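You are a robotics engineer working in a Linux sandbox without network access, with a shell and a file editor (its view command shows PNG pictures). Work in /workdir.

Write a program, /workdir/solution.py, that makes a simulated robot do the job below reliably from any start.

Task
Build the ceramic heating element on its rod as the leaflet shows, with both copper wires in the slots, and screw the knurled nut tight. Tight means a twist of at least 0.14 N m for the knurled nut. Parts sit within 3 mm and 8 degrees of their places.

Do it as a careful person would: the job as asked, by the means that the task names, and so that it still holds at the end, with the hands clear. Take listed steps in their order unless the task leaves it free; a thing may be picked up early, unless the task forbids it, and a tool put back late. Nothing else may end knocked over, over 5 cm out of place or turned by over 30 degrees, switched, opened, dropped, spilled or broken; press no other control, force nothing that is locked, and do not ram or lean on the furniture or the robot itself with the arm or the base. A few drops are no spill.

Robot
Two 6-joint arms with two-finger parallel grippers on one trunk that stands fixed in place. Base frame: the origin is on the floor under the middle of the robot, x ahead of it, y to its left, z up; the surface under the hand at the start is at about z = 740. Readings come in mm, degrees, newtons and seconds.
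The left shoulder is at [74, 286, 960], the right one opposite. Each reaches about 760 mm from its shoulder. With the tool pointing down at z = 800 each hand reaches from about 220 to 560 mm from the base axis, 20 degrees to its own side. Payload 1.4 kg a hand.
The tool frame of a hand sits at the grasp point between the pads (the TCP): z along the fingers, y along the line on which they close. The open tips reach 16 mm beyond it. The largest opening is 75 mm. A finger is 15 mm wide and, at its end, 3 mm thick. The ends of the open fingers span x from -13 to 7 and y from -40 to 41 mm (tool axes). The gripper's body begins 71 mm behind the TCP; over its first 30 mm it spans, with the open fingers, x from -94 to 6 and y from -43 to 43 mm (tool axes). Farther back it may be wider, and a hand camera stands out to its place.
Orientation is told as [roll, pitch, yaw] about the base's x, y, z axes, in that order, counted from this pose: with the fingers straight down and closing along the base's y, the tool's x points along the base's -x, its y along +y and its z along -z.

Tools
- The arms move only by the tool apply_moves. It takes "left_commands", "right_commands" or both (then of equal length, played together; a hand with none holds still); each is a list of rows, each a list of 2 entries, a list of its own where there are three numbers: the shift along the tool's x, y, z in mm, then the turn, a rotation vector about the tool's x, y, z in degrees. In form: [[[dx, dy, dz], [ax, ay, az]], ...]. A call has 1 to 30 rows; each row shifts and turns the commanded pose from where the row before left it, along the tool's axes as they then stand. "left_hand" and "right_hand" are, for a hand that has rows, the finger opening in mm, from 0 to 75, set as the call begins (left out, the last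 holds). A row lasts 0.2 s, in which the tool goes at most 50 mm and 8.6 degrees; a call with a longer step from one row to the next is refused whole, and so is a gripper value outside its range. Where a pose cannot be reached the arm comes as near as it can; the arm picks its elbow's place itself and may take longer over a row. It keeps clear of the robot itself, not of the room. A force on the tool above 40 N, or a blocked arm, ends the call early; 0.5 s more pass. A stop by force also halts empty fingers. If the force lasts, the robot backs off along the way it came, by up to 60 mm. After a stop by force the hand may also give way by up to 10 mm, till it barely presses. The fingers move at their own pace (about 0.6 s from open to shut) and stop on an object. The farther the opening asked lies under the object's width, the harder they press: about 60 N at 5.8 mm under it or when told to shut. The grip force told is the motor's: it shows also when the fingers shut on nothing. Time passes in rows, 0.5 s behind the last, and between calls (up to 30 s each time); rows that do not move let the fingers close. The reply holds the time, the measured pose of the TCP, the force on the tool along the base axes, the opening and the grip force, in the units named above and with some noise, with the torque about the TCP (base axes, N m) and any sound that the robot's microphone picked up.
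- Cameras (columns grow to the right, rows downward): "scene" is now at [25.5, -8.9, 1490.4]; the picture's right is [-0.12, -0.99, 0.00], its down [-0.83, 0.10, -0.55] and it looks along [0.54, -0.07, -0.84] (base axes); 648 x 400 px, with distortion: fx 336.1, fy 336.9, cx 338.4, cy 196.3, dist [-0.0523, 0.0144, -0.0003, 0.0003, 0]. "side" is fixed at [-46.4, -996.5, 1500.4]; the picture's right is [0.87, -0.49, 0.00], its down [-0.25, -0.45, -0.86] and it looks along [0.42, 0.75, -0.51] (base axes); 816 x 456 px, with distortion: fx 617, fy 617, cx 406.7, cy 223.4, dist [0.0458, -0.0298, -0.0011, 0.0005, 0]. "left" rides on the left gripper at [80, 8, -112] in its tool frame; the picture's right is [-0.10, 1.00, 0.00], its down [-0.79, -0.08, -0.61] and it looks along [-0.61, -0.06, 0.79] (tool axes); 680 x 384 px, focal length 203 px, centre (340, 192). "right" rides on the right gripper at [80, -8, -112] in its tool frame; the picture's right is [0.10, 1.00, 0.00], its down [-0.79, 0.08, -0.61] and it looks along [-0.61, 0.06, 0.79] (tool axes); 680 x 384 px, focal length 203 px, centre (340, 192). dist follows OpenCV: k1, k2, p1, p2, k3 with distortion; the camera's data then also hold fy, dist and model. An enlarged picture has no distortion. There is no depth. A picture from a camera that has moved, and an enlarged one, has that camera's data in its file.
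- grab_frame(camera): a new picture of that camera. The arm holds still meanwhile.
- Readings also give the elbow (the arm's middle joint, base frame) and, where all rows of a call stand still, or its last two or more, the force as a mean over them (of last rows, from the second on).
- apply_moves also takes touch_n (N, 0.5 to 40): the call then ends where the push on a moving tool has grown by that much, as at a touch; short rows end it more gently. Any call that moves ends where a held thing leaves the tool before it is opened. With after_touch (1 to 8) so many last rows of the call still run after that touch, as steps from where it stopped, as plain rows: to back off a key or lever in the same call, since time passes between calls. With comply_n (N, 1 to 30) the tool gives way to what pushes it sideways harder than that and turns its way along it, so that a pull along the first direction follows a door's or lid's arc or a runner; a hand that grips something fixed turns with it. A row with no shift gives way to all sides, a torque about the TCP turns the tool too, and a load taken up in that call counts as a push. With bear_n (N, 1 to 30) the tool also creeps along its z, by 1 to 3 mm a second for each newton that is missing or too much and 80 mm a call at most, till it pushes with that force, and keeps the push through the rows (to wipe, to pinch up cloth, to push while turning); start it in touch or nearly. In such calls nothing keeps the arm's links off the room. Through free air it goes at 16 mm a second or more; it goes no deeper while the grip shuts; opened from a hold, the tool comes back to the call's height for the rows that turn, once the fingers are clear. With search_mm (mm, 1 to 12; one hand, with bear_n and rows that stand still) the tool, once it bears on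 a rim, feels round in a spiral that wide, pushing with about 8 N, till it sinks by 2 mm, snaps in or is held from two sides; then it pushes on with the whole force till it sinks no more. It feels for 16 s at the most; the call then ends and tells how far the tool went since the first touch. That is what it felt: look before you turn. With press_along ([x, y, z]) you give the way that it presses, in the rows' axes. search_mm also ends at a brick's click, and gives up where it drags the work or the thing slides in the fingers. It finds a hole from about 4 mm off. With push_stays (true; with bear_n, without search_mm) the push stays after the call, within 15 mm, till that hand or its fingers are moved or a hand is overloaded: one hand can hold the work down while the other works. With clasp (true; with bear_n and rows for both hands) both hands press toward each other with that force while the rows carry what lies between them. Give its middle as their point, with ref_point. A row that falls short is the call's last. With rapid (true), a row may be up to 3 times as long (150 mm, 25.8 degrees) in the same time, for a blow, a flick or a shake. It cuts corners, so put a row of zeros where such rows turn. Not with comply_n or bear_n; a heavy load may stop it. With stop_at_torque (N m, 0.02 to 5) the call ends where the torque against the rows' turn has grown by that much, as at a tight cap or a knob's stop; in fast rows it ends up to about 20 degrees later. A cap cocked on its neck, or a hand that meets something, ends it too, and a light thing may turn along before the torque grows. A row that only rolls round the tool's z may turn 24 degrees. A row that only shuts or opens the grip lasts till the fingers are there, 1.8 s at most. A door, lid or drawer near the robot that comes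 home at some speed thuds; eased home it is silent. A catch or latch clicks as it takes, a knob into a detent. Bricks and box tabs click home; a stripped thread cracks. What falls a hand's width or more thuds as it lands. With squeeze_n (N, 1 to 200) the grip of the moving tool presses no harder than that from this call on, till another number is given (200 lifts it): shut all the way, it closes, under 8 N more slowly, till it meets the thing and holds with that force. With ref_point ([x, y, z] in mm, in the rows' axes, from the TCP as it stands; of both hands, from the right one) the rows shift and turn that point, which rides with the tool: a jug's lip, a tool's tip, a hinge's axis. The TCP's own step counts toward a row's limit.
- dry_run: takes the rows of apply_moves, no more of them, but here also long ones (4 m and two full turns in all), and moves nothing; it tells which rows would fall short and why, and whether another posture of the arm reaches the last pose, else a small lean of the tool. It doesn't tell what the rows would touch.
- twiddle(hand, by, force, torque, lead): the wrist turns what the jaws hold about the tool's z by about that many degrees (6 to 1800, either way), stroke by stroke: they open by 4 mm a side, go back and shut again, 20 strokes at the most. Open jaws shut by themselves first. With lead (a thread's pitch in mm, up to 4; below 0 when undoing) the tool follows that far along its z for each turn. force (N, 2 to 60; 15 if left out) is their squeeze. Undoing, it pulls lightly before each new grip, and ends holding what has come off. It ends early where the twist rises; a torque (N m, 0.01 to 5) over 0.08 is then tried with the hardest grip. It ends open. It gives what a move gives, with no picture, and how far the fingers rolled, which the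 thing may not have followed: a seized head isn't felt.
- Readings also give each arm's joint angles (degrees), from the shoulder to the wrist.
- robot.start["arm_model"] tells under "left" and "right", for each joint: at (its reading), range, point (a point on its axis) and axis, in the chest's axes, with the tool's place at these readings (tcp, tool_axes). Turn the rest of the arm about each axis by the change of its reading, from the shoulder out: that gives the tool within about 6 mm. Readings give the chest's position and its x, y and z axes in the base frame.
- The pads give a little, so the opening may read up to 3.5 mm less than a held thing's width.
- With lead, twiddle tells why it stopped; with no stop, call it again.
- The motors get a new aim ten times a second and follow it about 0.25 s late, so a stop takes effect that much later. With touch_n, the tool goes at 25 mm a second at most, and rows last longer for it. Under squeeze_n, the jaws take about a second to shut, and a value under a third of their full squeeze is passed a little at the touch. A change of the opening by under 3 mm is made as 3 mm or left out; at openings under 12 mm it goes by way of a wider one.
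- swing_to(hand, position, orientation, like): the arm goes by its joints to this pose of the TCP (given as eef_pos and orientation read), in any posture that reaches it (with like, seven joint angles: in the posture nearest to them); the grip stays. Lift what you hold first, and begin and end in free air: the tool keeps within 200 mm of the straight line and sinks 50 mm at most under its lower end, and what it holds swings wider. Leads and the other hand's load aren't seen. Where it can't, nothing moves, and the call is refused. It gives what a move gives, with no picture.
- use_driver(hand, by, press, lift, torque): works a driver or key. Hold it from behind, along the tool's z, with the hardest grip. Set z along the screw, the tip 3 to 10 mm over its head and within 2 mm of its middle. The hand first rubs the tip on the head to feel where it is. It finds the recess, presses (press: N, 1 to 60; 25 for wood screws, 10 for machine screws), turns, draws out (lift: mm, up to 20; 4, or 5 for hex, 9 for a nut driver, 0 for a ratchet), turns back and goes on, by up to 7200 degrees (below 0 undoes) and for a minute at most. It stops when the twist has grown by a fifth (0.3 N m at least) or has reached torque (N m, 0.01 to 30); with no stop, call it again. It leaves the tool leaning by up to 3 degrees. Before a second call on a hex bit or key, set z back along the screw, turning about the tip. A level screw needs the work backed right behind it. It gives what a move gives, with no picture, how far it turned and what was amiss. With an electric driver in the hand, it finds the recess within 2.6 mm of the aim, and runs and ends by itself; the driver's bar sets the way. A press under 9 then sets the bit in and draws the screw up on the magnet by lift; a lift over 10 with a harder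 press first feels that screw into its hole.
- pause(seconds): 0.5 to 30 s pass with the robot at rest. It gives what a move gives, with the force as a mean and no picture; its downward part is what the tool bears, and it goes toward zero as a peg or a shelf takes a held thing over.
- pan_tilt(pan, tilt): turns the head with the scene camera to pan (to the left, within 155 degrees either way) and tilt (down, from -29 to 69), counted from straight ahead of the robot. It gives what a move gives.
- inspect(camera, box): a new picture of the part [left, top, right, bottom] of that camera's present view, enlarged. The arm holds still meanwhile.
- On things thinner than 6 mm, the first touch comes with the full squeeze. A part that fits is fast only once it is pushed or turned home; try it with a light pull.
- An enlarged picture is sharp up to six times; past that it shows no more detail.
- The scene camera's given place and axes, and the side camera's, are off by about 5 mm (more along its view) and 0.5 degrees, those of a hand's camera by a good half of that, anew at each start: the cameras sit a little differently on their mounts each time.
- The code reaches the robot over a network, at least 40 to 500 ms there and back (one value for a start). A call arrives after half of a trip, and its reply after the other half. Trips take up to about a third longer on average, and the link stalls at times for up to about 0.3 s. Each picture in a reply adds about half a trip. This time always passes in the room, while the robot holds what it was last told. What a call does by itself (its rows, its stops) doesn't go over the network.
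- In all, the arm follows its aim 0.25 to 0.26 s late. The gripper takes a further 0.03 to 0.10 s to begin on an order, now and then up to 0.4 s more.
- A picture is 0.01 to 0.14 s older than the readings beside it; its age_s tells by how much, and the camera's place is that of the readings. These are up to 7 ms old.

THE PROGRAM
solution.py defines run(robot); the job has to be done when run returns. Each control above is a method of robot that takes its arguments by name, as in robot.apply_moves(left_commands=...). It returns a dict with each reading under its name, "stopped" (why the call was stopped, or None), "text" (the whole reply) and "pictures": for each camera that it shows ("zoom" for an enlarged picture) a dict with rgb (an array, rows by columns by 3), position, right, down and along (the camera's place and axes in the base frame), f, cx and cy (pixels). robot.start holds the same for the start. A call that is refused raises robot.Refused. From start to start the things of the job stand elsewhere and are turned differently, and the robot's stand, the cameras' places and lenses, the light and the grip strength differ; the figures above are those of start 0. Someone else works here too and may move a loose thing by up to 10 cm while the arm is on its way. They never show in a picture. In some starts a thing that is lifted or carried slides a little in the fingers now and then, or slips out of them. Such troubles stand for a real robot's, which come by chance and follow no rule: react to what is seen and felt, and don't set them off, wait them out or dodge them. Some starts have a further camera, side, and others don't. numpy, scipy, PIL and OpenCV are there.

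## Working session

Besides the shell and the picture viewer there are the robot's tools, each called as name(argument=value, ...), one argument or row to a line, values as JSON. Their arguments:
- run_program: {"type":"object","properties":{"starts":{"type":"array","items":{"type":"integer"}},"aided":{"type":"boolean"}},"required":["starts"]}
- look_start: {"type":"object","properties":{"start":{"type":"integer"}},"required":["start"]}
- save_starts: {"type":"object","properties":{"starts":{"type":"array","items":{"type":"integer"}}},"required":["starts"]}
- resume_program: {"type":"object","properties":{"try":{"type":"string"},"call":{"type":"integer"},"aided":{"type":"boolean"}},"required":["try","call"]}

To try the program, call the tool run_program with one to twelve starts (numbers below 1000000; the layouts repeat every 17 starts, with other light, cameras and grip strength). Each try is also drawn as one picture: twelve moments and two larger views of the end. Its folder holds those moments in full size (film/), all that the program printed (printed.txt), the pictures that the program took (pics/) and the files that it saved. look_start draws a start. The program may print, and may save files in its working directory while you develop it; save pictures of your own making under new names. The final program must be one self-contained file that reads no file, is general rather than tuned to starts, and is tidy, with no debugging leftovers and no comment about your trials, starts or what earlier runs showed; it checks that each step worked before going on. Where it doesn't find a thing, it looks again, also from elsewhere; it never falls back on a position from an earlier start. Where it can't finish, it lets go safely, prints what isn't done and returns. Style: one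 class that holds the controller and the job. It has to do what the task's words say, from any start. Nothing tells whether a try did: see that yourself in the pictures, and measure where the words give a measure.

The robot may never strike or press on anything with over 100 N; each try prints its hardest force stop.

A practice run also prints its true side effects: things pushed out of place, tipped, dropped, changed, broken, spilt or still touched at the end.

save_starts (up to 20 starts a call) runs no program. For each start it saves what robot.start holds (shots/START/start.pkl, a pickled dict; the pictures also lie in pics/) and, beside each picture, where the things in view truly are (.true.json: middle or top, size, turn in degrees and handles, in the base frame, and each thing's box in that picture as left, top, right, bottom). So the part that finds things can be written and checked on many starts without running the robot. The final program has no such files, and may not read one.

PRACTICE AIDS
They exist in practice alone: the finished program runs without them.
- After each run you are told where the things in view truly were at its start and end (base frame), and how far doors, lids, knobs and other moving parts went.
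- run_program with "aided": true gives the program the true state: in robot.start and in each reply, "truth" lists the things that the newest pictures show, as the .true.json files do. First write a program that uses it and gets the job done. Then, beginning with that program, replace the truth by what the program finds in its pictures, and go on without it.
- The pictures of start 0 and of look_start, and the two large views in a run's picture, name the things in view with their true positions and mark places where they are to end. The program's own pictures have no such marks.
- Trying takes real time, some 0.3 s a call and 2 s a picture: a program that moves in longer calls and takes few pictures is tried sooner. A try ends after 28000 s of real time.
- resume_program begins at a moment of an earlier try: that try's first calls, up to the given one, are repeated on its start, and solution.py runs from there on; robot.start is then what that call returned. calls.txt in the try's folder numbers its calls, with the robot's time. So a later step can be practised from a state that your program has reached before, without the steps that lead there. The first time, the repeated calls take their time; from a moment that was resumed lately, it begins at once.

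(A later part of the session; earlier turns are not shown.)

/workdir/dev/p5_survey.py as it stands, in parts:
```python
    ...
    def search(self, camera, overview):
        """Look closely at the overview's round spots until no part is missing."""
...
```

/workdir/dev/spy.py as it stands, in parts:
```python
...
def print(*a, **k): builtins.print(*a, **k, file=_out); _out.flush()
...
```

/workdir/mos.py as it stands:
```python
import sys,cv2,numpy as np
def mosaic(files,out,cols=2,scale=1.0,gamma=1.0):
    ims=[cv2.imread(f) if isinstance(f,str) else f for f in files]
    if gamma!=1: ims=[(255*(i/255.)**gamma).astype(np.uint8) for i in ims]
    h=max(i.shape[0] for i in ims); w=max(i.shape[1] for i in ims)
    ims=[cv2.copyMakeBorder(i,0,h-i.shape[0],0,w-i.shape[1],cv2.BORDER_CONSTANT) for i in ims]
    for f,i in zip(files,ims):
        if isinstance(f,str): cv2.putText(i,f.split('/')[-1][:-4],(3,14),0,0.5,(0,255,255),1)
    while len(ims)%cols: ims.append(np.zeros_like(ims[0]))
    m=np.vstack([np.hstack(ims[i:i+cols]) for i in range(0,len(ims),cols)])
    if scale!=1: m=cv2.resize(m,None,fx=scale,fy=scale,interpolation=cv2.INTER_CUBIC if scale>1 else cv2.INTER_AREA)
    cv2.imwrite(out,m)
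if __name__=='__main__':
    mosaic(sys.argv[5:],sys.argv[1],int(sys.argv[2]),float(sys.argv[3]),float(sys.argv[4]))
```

View /tmp/m.png

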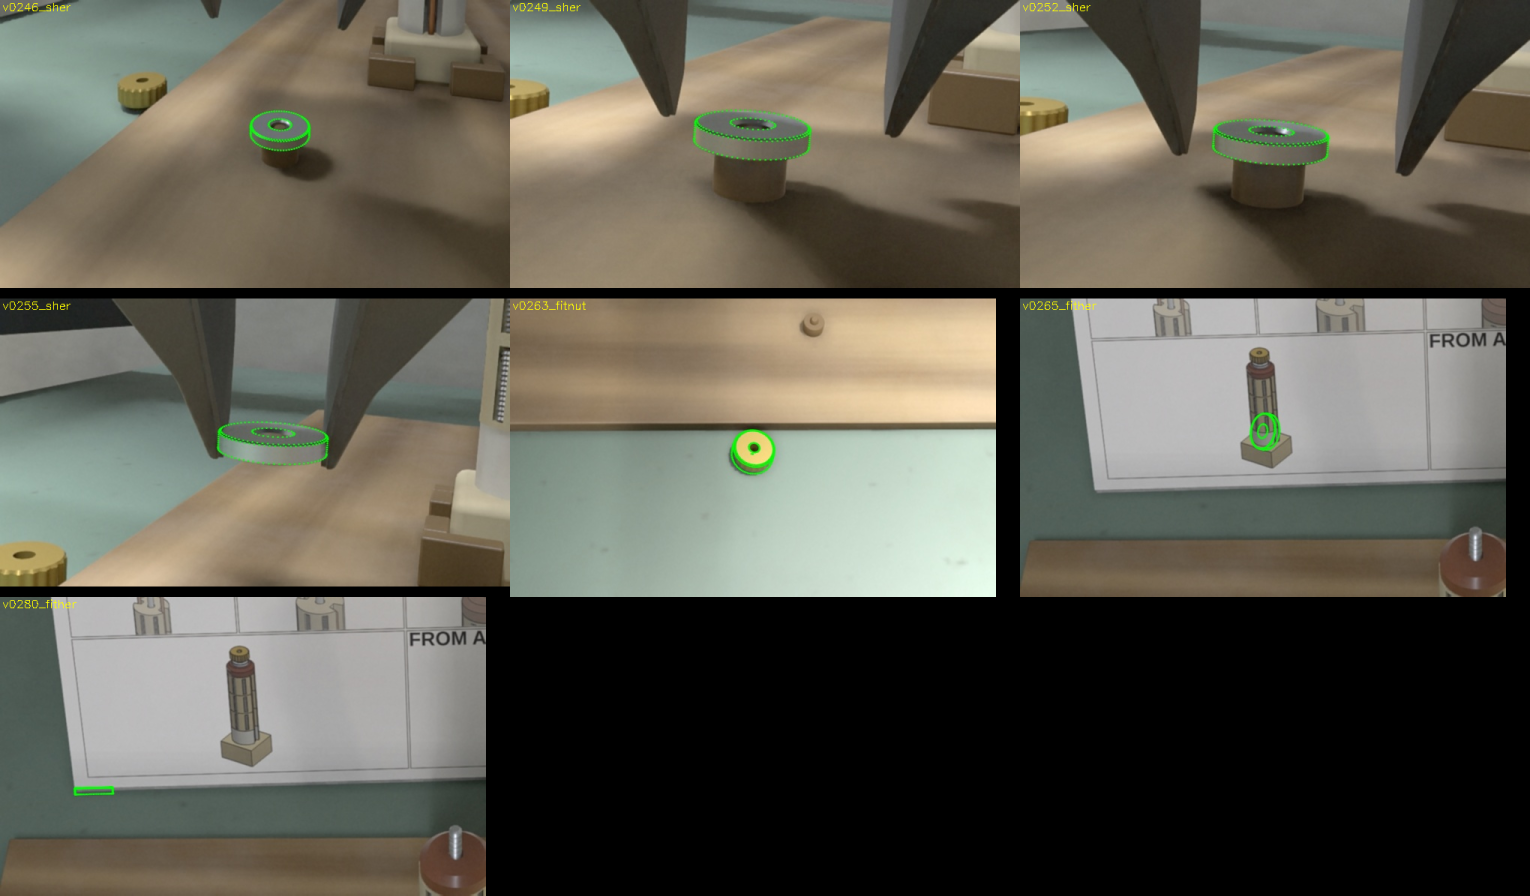

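```bash
cd /workdir; for n in 16 2 4 6; do echo == $n; grep -E "Setback|ENTER.*False|TWIST|!!|Trace|Error|built|Not done|SET DOWN|twist load" runs/025_start$n/out.txt | cut -c1-190; done; sed -n '/^\[50 /,/^\[95 /p' runs/025_start3/out.txt | cut -c1-200
```

```text
== 16
Setback: the cold spacer is not where it was
[69 89s] SET DOWN
Setback: the wound bobbin does not show in the fingers
[254 422s] SET DOWN
Setback: the thick washer does not show in the fingers
[367 615s] SET DOWN
[413 686s] ENTER thick washer False [ 1.   1.1 -1.6]
[431 722s] ENTER thick washer False [ 0.4  0.2 -2. ]
[444 740s] ENTER thick washer False [ 3.   3.2 -1.2]
[489 832s]   twist load -60
[662 1114s] TWIST 0.07 friction 0.05 [0.02, 0.0, 0.03, 0.0, 0.05, 0.05, 0.03, 0.03, 0.05, 0.04, 0.04, 0.04, 0.07, 0.06, 0.02, 0.06, 0.03, 0.02, 0.01, 0.03, 0.08, 0.06, 0.08, 0.11, 0.12]
[672 1126s] TWIST 0.29 friction 0.05 [0.02, 0.03, 0.16, 0.2, 0.22, 0.34]
The element is built and its nut is tight.
== 2
[258 462s]   twist load -60
[427 738s] TWIST 0.01 friction 0.04 [-0.03, 0.03, 0.05, 0.05, 0.04, 0.05, 0.05, 0.02, 0.04, 0.05, 0.01, 0.05, 0.0, 0.03, 0.03, 0.03, 0.03, 0.02, 0.04, 0.03, 0.04, 0.04, 0.04, 0.02, 0.03]
[456 768s] TWIST 0.1 friction 0.04 [0.02, 0.03, 0.02, 0.03, 0.03, 0.03, 0.06, 0.05, 0.06, 0.01, 0.06, 0.04, 0.05, 0.03, 0.06, 0.03, 0.03, 0.04, 0.02, 0.04, 0.05, 0.05, 0.09, 0.08, 0.14]
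[467 780s] TWIST 0.44 friction 0.04 [-0.07, 0.09, 0.17, 0.15, 0.2, 0.18, 0.48]
The element is built and its nut is tight.
== 4
[242 494s]   twist load -60
[403 793s] TWIST 0.03 friction 0.04 [0.02, 0.03, 0.06, 0.04, 0.04, 0.03, 0.0, 0.02, 0.04, 0.03, 0.05, 0.06, 0.07, 0.04, 0.04, 0.05, 0.02, 0.05, 0.04, 0.06, 0.07, 0.05, 0.03, 0.03, 0.03]
[432 829s] TWIST 0.04 friction 0.04 [0.05, 0.07, 0.01, 0.05, 0.08, 0.04, 0.07, 0.04, 0.04, 0.03, -0.01, 0.02, 0.04, 0.03, 0.04, 0.05, 0.02, 0.04, 0.02, 0.01, 0.03, 0.02, 0.04, 0.02, 0.02]
[461 866s] TWIST 0.03 friction 0.04 [-0.01, 0.02, 0.04, 0.03, 0.06, 0.07, 0.05, 0.01, 0.03, 0.02, 0.02, 0.04, 0.03, 0.06, 0.04, 0.01, 0.05, 0.03, 0.04, 0.07, 0.02, -0.02, 0.01, 0.06, 0.01]
[479 889s] TWIST 0.57 friction 0.04 [-0.05, 0.01, 0.02, 0.05, 0.04, 0.05, 0.07, 0.14, 0.16, 0.14, 0.17, 0.23, 0.25, 0.61]
The element is built and its nut is tight.
== 6
[140 293s] SET DOWN
[293 606s]   twist load -60
[460 932s] TWIST 0.04 friction 0.04 [0.04, 0.05, 0.03, 0.03, 0.05, 0.07, 0.05, 0.03, 0.02, 0.01, 0.03, 0.02, 0.04, 0.02, 0.05, 0.05, 0.08, 0.02, 0.01, 0.03, 0.05, 0.05, 0.02, 0.04, 0.05]
[489 970s] TWIST 0.14 friction 0.04 [0.01, 0.06, 0.08, 0.06, 0.06, 0.03, 0.02, 0.01, 0.07, 0.05, 0.02, 0.07, 0.01, 0.05, 0.04, 0.01, 0.0, 0.07, 0.02, 0.02, 0.05, 0.1, 0.11, 0.05, 0.18]
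[500 985s] TWIST 0.46 friction 0.04 [-0.01, 0.08, 0.22, 0.22, 0.27, 0.24, 0.5]
The element is built and its nut is tight.
[50 95s] PLAN wound bobbin [404. 177. 766.] left direct yaw -92 lean 46 cost 0.0 [ 3.  0. 10.] 4.7
[52 102s] sight l bobbin 30 sc 0.64 ag 0.60 [ 6.5 -2.7 -0.1 -0.2 -1.9 -2.1] grip [32.2  6.2 48.8] gap 56.1 [(408, 180, 766, -130, 0)]
[55 109s] sight l bobbin 6 sc 0.58 ag 0.55 [-1.5  1.1 -0.2  0.1 -0.  -0.2] grip [ 7.9  0.1 14.7] gap 56.1 [(408, 180, 766, -130, 0)]
[56 113s]   settle 1 True [ 0.5  0.  -0.6  0.1 -0.  -0.3]
[57 113s] sight l bobbin 6 sc 0.60 ag 0.61 [-0.5 -0.2  0.3  0.1 -0.  -0.1] grip [ 1.8 -0.4  9.5] gap 56.1 [(408, 180, 766, -130, 0)]
[60 118s] sight l bobbin 8 sc 0.56 ag 0.57 [ 0.7 -0.8  0.1 -0.1 -0.3 -0.3] grip [ 1.2  0.3 10. ] gap 35.0 [(404, 180, 814, -129, 1)]
[62 123s] sight l bobbin 8 sc 0.63 ag 0.60 [-1.5  0.8 -0.  -0.   0.1  4.1] grip [2.4 0.5 8.8] gap 34.8 [(509, 10, 953, -55, 3)]
[63 123s]   rod fit 0.74 [ 7.9 -5.5  7.3 -0.9 -2.  -0.7]
[65 131s]   settle 1 True [ 0.2  1.7 -2.4  0.2  0.5  0.2]
[66 131s] sight l bobbin 8 sc 0.60 ag 0.56 [-0.   0.   0.   0.  -0.   0.1] grip [2.4 0.5 8.8] gap 34.8 [(519, 0, 936, -60, 0)]
[67 131s]   rod fit 0.77 [ 9.9 -4.8  6.9 -0.7 -1.6 -1.5]
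[68 131s]   rod fit 0.68 [10.  -4.8  7.2 -0.8 -1.6 -1.5]
[68 131s]   tip moved [ 0.1 -0.   0.3] az -27 err(fwd,left,up) [-1.9  0.   0.5] (520, 0, 833, -90, 0)
[72 149s]   settle 4 True [ 0.2  0.  -0.7  0.1  0.   0.1]
[74 151s] sight l bobbin 8 sc 0.59 ag 0.58 [-0. -0.  0. -0.  0.  0.] grip [2.4 0.5 8.8] gap 34.8 [(521, 0, 921, -61, 2)]
[74 151s] ENTER wound bobbin True [-0.9 -0.8 -6.6]
[75 154s]   lower [21.2 30. ] True [519.   -4.7 916.1] lag 4.4 [-0.2, 0.4, -0.2]
[77 156s]   lower [16.9 10. ] False [523.9  -6.6 909.7] lag 18.0 [-0.7, 1.6, 2.5]
[77 156s]   twist load 7
[78 158s]   twist load -14
[79 159s]   twist load 21
[80 160s]   twist load -28
Setback: the wound bobbin's slots do not meet the wires
[84 167s] SET DOWN
[90 178s]   lower [26.7  6. ] False [431.8 221.  775.8] lag 7.8 [-2.2, 1.6, 5.4]
[95 186s] SEAT wound bobbin 0.16 off 15.3 [-12.1   1.6  -9.2  -0.4   3.3  -1.5] [(472, 154, 766, 71, 0)] [(520, 0, 833, -90, 0)]
```

```bash
cd /workdir; grep -n "does not show" -B8 runs/025_start16/out.txt | cut -c1-190; sed -n '/^\[39[0-9] /,/^\[46[0-9] /p' runs/025_start16/out.txt | grep -E "sight|ENTER|tip" | cut -c1-190
```

```text
91-[178 269s] SEAT wound bobbin 0.66 off 3.0 [ 3.5  0.8  0.1 -0.2  0.   1.6] [(521, -50, 814, 92, 0)] [(520, -50, 833, -90, 0)]
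92-[178 269s] STEP 2 0
93-[179 269s] PLAN wound bobbin [552. 211. 766.] left direct yaw -34 lean 46 cost 0.3 [ 3. -0. 10.] 7.0
94-[181 277s] sight l bobbin 30 sc 0.72 ag 0.69 [-0.6 -9.2 11.4 -0.7 -2.3  0.3] grip [22.6 -5.8 40.5] gap 57.2 [(554, 206, 766, -111, 0)]
95-[184 282s] sight l bobbin 6 sc 0.75 ag 0.73 [-1.6  1.  -0.1 -0.1  0.1  0.2] grip [14.9  0.9 13.1] gap 57.2 [(554, 206, 766, -111, 0)]
96-[186 290s]   settle 2 True [ 0.5 -0.2  0.1 -0.1 -0.   0. ]
97-[187 290s] sight l bobbin 6 sc 0.76 ag 0.74 [-0.4  0.4  0.  -0.  -0.1  0.1] grip [3.1 0.1 9.2] gap 57.2 [(554, 206, 766, -111, 0)]
98-[190 294s] sight l bobbin 8 sc 0.31 ag 0.29 [ 1.6 -1.2 12.8  1.3  1.8 -2.3] grip [-7.7  0.   2. ] gap 31.5 [(545, 204, 766, -113, 0)]
99:Setback: the wound bobbin does not show in the fingers
--
192-[355 594s]   rod fit 0.55 [ -0.7 -16.1  13.3  -2.5  -2.1   7.7]
193-[358 604s]   settle 2 True [-0.1 -0.2 -1.2  0.   0.1 -0.1]
194-[359 604s] sight l washer 8 sc 0.58 ag 0.49 [-0.1 -0.1 -0.  -0.1  0.  -0. ] grip [ 2.2 -3.1  9.4] gap 19.4 [(524, -51, 924, -29, 1)]
195-[360 604s]   rod fit 0.52 [ -3.4 -16.7  13.9  -3.   -1.5   5.7]
196-[361 604s]   rod fit 0.43 [ -3.2 -16.5  14.1  -3.1  -1.6   5.8]
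197-[361 604s]   tip moved [0.2 0.1 0.2] az -30 err(fwd,left,up) [-2.2  0.   0.4] (520, -50, 833, -90, 0)
198-[362 609s]   settle 1 True [-0.5 -0.2 -0.6  0.1 -0.1 -0. ]
199-[364 611s] sight l washer 8 sc 0.39 ag 0.41 [-0.4 -0.6 -0.1  0.4 -0.4  0. ] grip [ 2.3 -3.9  9.4] gap 19.4 [(520, -51, 908, -31, 1)]
200:Setback: the thick washer does not show in the fingers
[390 647s] sight l washer 6 sc 0.76 ag 0.80 [-1.7  1.2  0.3  0.3 -0.2  0. ] grip [12.1 -0.  13.5] gap 42.4 [(500, 170, 754, -90, 0)]
[393 654s] sight l washer 6 sc 0.78 ag 0.79 [-0.1  0.9 -0.1 -0.  -0.1 -0. ] grip [ 4.7  0.2 13.1] gap 42.4 [(500, 170, 754, -90, 0)]
[396 658s] sight l washer 8 sc 0.71 ag 0.60 [-2.4 -2.1  0.2 -0.1 -0.3  0. ] grip [ 4.6 -3.  12.9] gap 19.1 [(493, 168, 800, -91, 0)]
[398 662s] sight l washer 8 sc 0.57 ag 0.45 [-0.  -0.  -0.   0.3  0.   0. ] grip [ 4.7 -3.  12.9] gap 19.1 [(520, -52, 952, -82, 3)]
[403 671s] sight l washer 8 sc 0.55 ag 0.44 [-0.  -0.   0.  -0.1 -0.  -0. ] grip [ 4.7 -3.  12.9] gap 19.1 [(521, -54, 924, -78, 0)]
[405 671s]   tip moved [0.3 0.2 0.4] az -34 err(fwd,left,up) [-2.5  0.7  0.6] (520, -50, 833, -90, 0)
[409 682s] sight l washer 8 sc 0.60 ag 0.45 [-0.  -0.  -0.  -0.  -0.2  0. ] grip [ 4.7 -3.  12.9] gap 19.1 [(522, -51, 915, -80, 0)]
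[411 684s] sight l washer 8 sc 0.61 ag 0.45 [-0. -0.  0.  0.  0.  0.] grip [ 4.7 -3.  12.9] gap 19.1 [(524, -52, 915, -80, 0)]
[413 686s] sight l washer 8 sc 0.60 ag 0.45 [ 0.  0. -0. -0.  0. -0.] grip [ 4.7 -3.  12.9] gap 19.1 [(524, -52, 915, -80, 0)]
[413 686s] ENTER thick washer False [ 1.   1.1 -1.6]
[417 693s] sight l washer 8 sc 0.57 ag 0.45 [-0.  -0.  -0.  -0.  -0.1  0. ] grip [ 4.7 -3.  12.9] gap 19.1 [(524, -50, 925, -80, 0)]
[419 693s]   tip moved [0.4 0.2 0.5] az -36 err(fwd,left,up) [-2.3 -0.3  0.7] (520, -51, 833, -90, 0)
[427 718s] sight l washer 8 sc 0.60 ag 0.45 [ 0.   0.   0.  -0.1 -0.3  0. ] grip [ 4.7 -3.  12.9] gap 19.1 [(521, -52, 915, -78, 0)]
[429 720s] sight l washer 8 sc 0.58 ag 0.44 [ 0.  0.  0.  0. -0.  0.] grip [ 4.6 -3.  12.9] gap 19.0 [(522, -52, 915, -78, 0)]
[431 722s] sight l washer 8 sc 0.59 ag 0.45 [-0.  -0.  -0.   0.   0.1 -0. ] grip [ 4.7 -3.  12.9] gap 19.0 [(523, -53, 915, -78, 0)]
[431 722s] ENTER thick washer False [ 0.4  0.2 -2. ]
[435 729s] sight l washer 8 sc 0.57 ag 0.46 [ 0.   0.  -0.  -0.  -0.1  0. ] grip [ 4.7 -3.  12.9] gap 19.0 [(522, -52, 926, -78, 1)]
[437 729s]   tip moved [0.3 0.2 0.5] az -34 err(fwd,left,up) [-1.8  0.1  0.8] (520, -51, 833, -90, 0)
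[440 736s] sight l washer 8 sc 0.58 ag 0.44 [-0.   0.  -0.   0.2  0.3 -0. ] grip [ 4.7 -3.  12.9] gap 19.1 [(523, -54, 916, -81, 0)]
[442 738s] sight l washer 8 sc 0.59 ag 0.45 [-0. -0.  0.  0.  0.  0.] grip [ 4.7 -3.  12.9] gap 19.1 [(524, -55, 916, -81, 0)]
[444 740s] sight l washer 8 sc 0.60 ag 0.46 [-0.  -0.  -0.   0.   0.1 -0. ] grip [ 4.7 -3.  12.9] gap 19.0 [(525, -56, 916, -81, 0)]
[444 740s] ENTER thick washer False [ 3.   3.2 -1.2]
[449 751s] sight l washer 8 sc 0.58 ag 0.47 [ 0.   0.  -0.  -0.1 -0.1 -0. ] grip [ 4.7 -3.  12.9] gap 19.0 [(522, -52, 925, -81, 1)]
[451 751s]   tip moved [0.3 0.2 0.4] az -37 err(fwd,left,up) [-1.1  0.6  0.1] (521, -51, 833, -90, 0)
[454 758s] sight l washer 8 sc 0.58 ag 0.42 [ 0.  -0.   0.  -0.2 -0.4  0. ] grip [ 4.7 -3.  12.9] gap 19.1 [(520, -51, 909, -84, 0)]
[454 758s] ENTER thick washer True [-1.5 -2.9 -6.2]
```

```bash
cd /workdir/runs; python3 ../mos.py /tmp/m.png 3 0.75 1.0 025_start3/v00{11,12,13,14}_fitbin.jpg 025_start3/v00{52,57,66}_bbin.jpg 025_start16/v0190_bbin.jpg 025_start16/v0{359,364,403,413}_sher.jpg 025_start16/v0{405,437}_rod.jpg 2>&1 | tail -1; ls 025_start3/v001*; grep -A12 "STEP 0 0" 025_start3/out.txt | cut -c1-150
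```

```text
AttributeError: 'NoneType' object has no attribute 'shape'
025_start3/v0010_fitcer.jpg
025_start3/v0011_fitbin.jpg
025_start3/v0013_fitbin.jpg
025_start3/v0014_fitbin.jpg
025_start3/v0017_acer.jpg
[5 5s] STEP 0 0
[7 5s]   found knurled nut 0.77 [361. -65. 764.] tilt 6 [(372, -66, 747, 1, 0)]
[8 5s]   found thick washer 0.79 [ 457. -111.  764.] tilt 2 [(460, -110, 763, -90, 0)]
[9 5s]   found end disc 0.74 [ 549. -210.  764.] tilt 1 [(550, -210, 767, -90, 0)]
[10 5s]   found cold spacer 0.86 [ 623. -198.  760.] tilt 0 [(624, -198, 763, -177, 0)]
[11 5s]   found wound bobbin 0.81 [471. 153. 761.] tilt 0 [(472, 154, 766, 71, 0)]
[13 5s]   found wound bobbin 0.81 [524. 187. 760.] tilt 0 [(525, 188, 766, -2, 0)]
[14 5s]   found wound bobbin 0.64 [406. 178. 762.] tilt 0 [(408, 180, 766, -130, 0)]
[14 5s] SURVEY [(' nut', 369, -67, 747), ('sher', 457, -111, 763), ('disc', 547, -210, 767), ('acer', 620, -197, 763), ('bbin', 468, 152, 766), ('bbin
[15 5s] PLAN cold spacer [ 620. -197.  763.] right direct yaw -50 lean 46 cost 1.9 [ 4.  0. 12.] 3.1
[17 31s] sight r spacer 30 sc 0.89 ag 0.76 [ 7.   5.4  5.6  1.8 -3.6  0.2] grip [34.8 11.2 42.4] gap 56.1 [(624, -198, 763, -177, 0)]
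[20 37s] sight r spacer 6 sc 0.84 ag 0.72 [-4.  -3.9  0.   0.1  0.1 -0.2] grip [ 6.8 -3.8 16. ] gap 56.1 [(624, -198, 763, -177, 0)]
[21 42s]   settle 1 True [ 0.2  0.9 -1.3 -0.   0.3  0.3]
```

View /tmp/m.png

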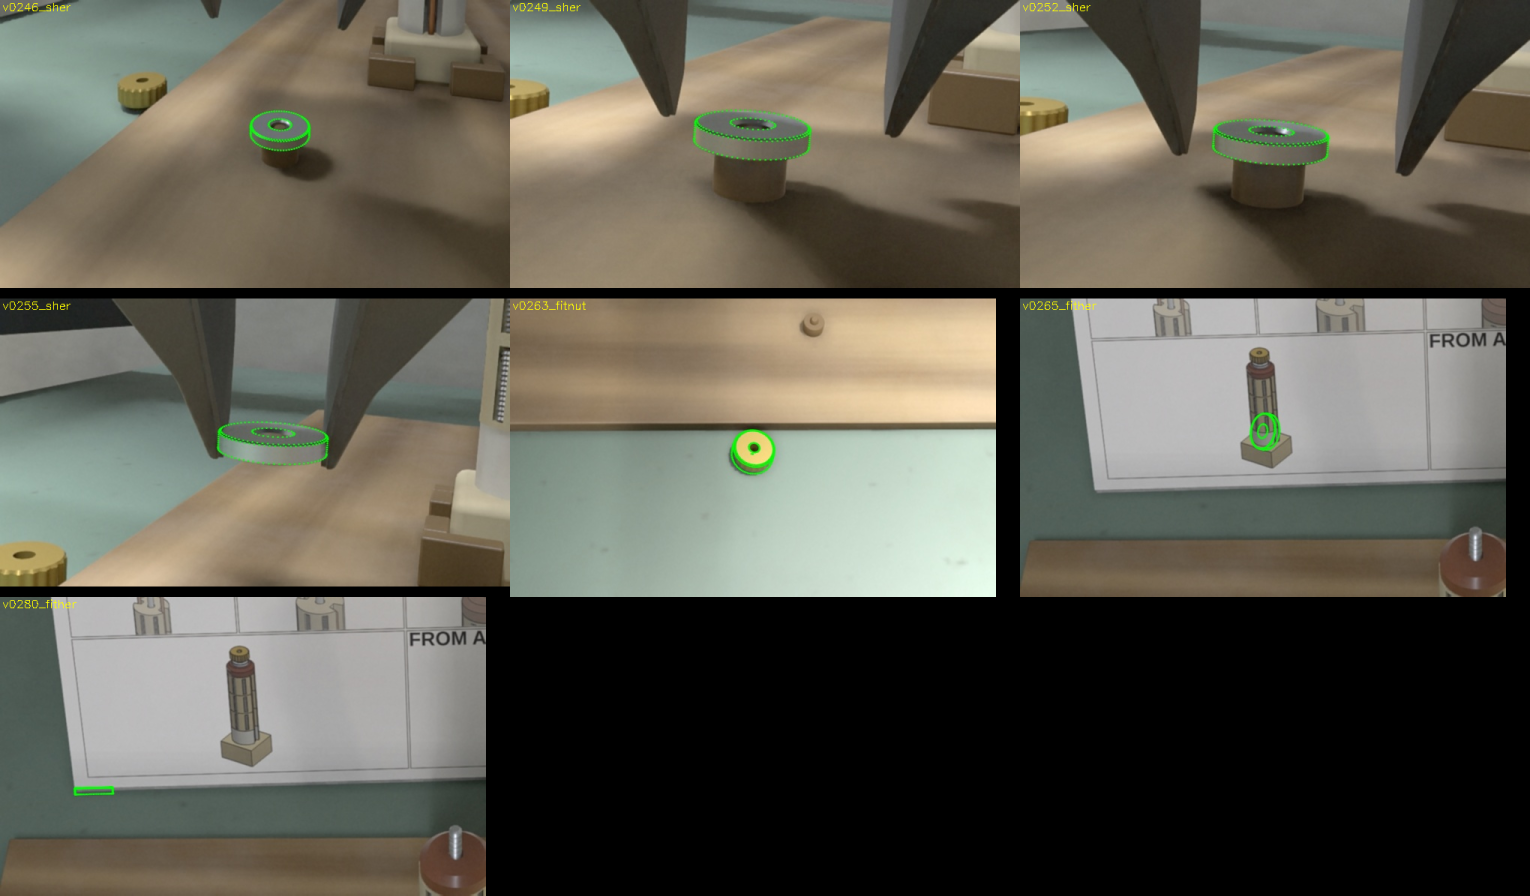

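```bash
cd /workdir/runs; python3 ../mos.py /tmp/m.png 3 0.7 1.0 025_start3/v0014_fitbin.jpg 025_start3/v00{52,57}_bbin.jpg 025_start16/v0190_bbin.jpg 025_start16/v0{359,364,403,413}_sher.jpg 025_start16/v0{404,405,436,437}_rod.jpg 2>&1 | tail -1
```

```text
(no output)
```

View /tmp/m.png

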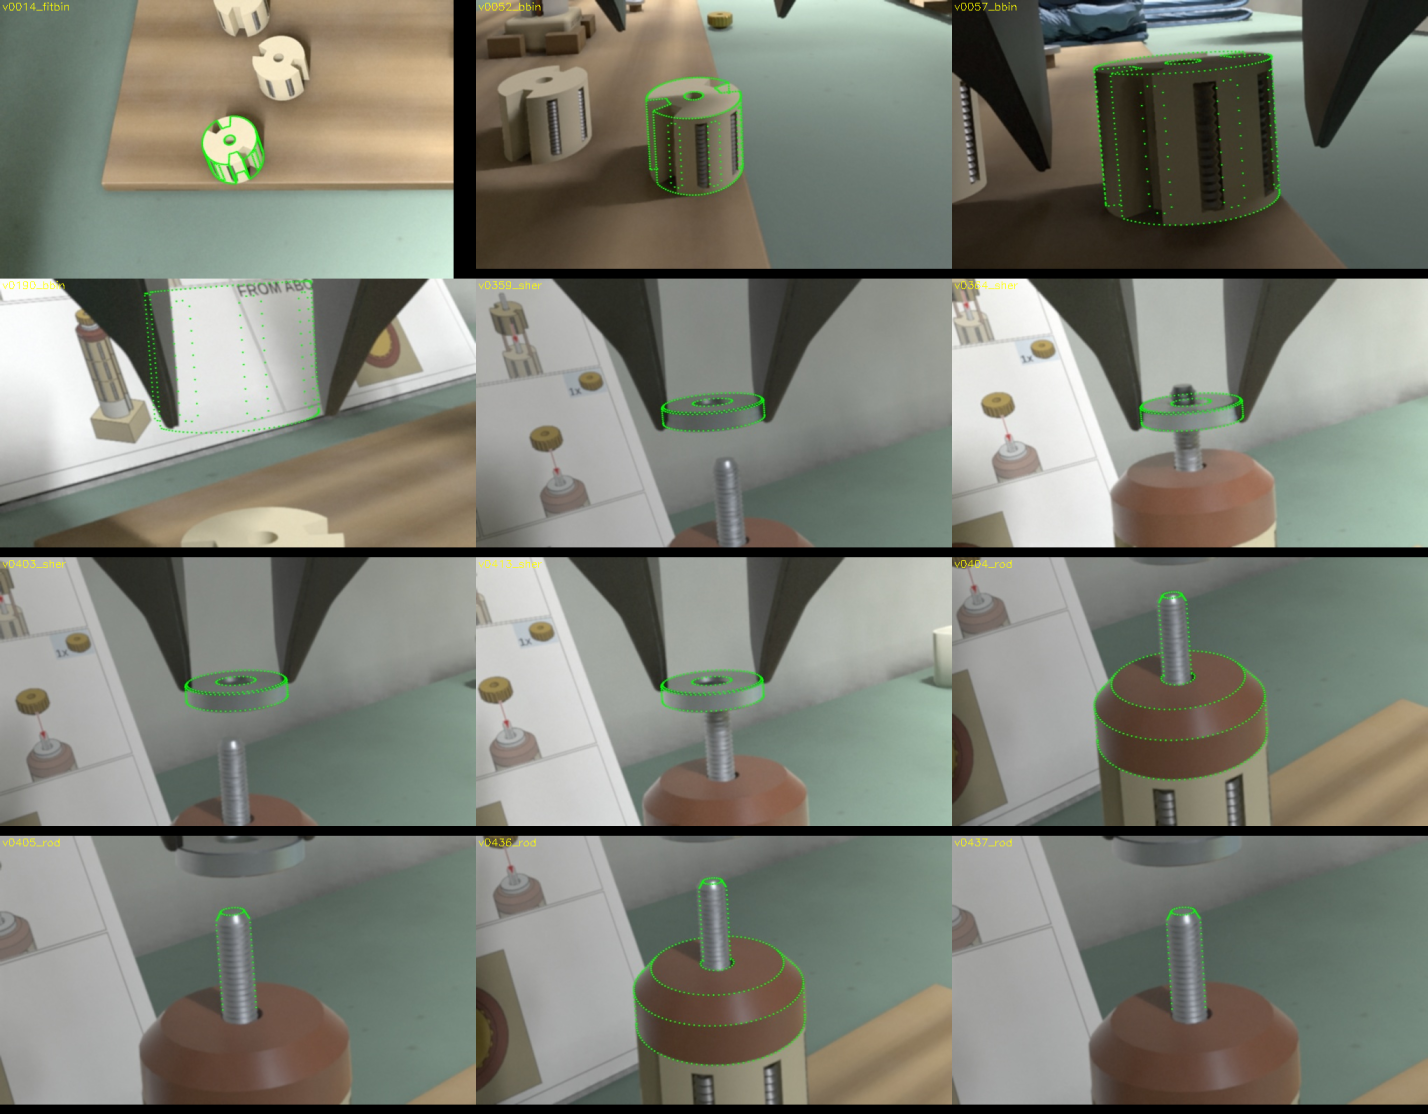

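```bash
cd /workdir; cat > dev/t47.py <<'E'
import sys,re,glob,numpy as np,collections
np.set_printoptions(precision=1,suppress=True,linewidth=200)
num=lambda t:np.array([float(x) for x in re.findall(r'-?\d+\.?\d*',t)])
D=collections.defaultdict(list)
for d in sys.argv[1:]:
  for path in sorted(glob.glob(f'runs/{d}_start*')):
    row=[]; e=None
    for l in open(path+'/out.txt'):
        if 'PLAN' in l: hand='l' if ' left ' in l else 'r'; kind=re.search(r'PLAN (.*?) \[',l).group(1)[-4:].strip()
        m=re.search(r'err\(fwd,left,up\) \[(.*?)\]',l)
        if m: e=num(m.group(1))
        if 'ENTER' in l and e is not None:
            ok='True' in l; row.append(f'{hand}{kind[-3:]}{e[0]:+.1f},{e[1]:+.1f}'+('' if ok else 'X'))
            if np.abs(e).max()<6: D[kind].append(e)
    print(path[5:],' '.join(row[:12]))
for k,v in D.items(): print(k,len(v),np.mean(v,0),np.std(v,0))
E
python3 dev/t47.py 025
```

```text
025_start0 lcer+0.3,-0.2 rbin+1.5,-0.1 lbin-0.9,+0.8
025_start16 lcer-0.1,+0.3 rbin-2.0,+0.5 lbin+1.3,+0.7 lbin-0.4,+0.8 risc+1.3,+0.3 lher-2.5,+0.7X lher-2.3,-0.3X lher-1.8,+0.1X lher-1.1,+0.6 rnut+0.6,-0.3
025_start2 rcer+0.6,+0.1 rbin+0.1,+0.6 rbin+0.6,+0.8 lbin-0.5,+0.5 risc+3.0,+0.4 lher+0.0,+0.6 rnut-0.7,-0.1
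025_start3 rcer+0.3,+0.3 lbin-1.9,+0.0 rbin+1.2,-0.2 lbin+0.4,+0.0 lbin+0.8,+0.5 risc+1.7,+0.3
025_start4 rcer-0.0,-0.3 lbin+0.8,-0.4 lbin+0.9,-0.5 rbin+0.9,+0.7 risc+1.8,+0.6 lher+0.0,+0.9 rnut+1.6,-0.3
025_start6 rcer+0.5,-0.2 lbin-1.1,+0.4 lbin-0.4,-0.0 lbin-1.3,+0.3 risc+1.0,+0.1 rher-1.8,+0.7 rnut-0.4,-0.3
025_start7 lcer-2.5,+0.3X lcer-2.2,+0.2 lbin-0.4,-0.0 lbin-0.4,+0.3X lbin-0.7,-0.2X lbin-0.3,+0.2X lbin-0.0,-0.2X lbin+0.3,-0.5X lbin+1.3,-0.6X lbin+0.3,+0.4X
025_start9 lcer-1.3,-0.4 lbin+1.4,+0.5 rbin+0.0,+0.2 lbin-0.1,-0.0
acer 7 [ 0.  -0.1  0.2] [0.6 0.3 0.7]
bbin 29 [0.  0.2 0.1] [0.9 0.4 0.5]
disc 5 [ 1.8  0.3 -0.2] [0.7 0.2 0.5]
sher 7 [-1.4  0.5  0.4] [1.  0.4 0.3]
nut 4 [ 0.3 -0.2  0.2] [0.9 0.1 0.5]
```

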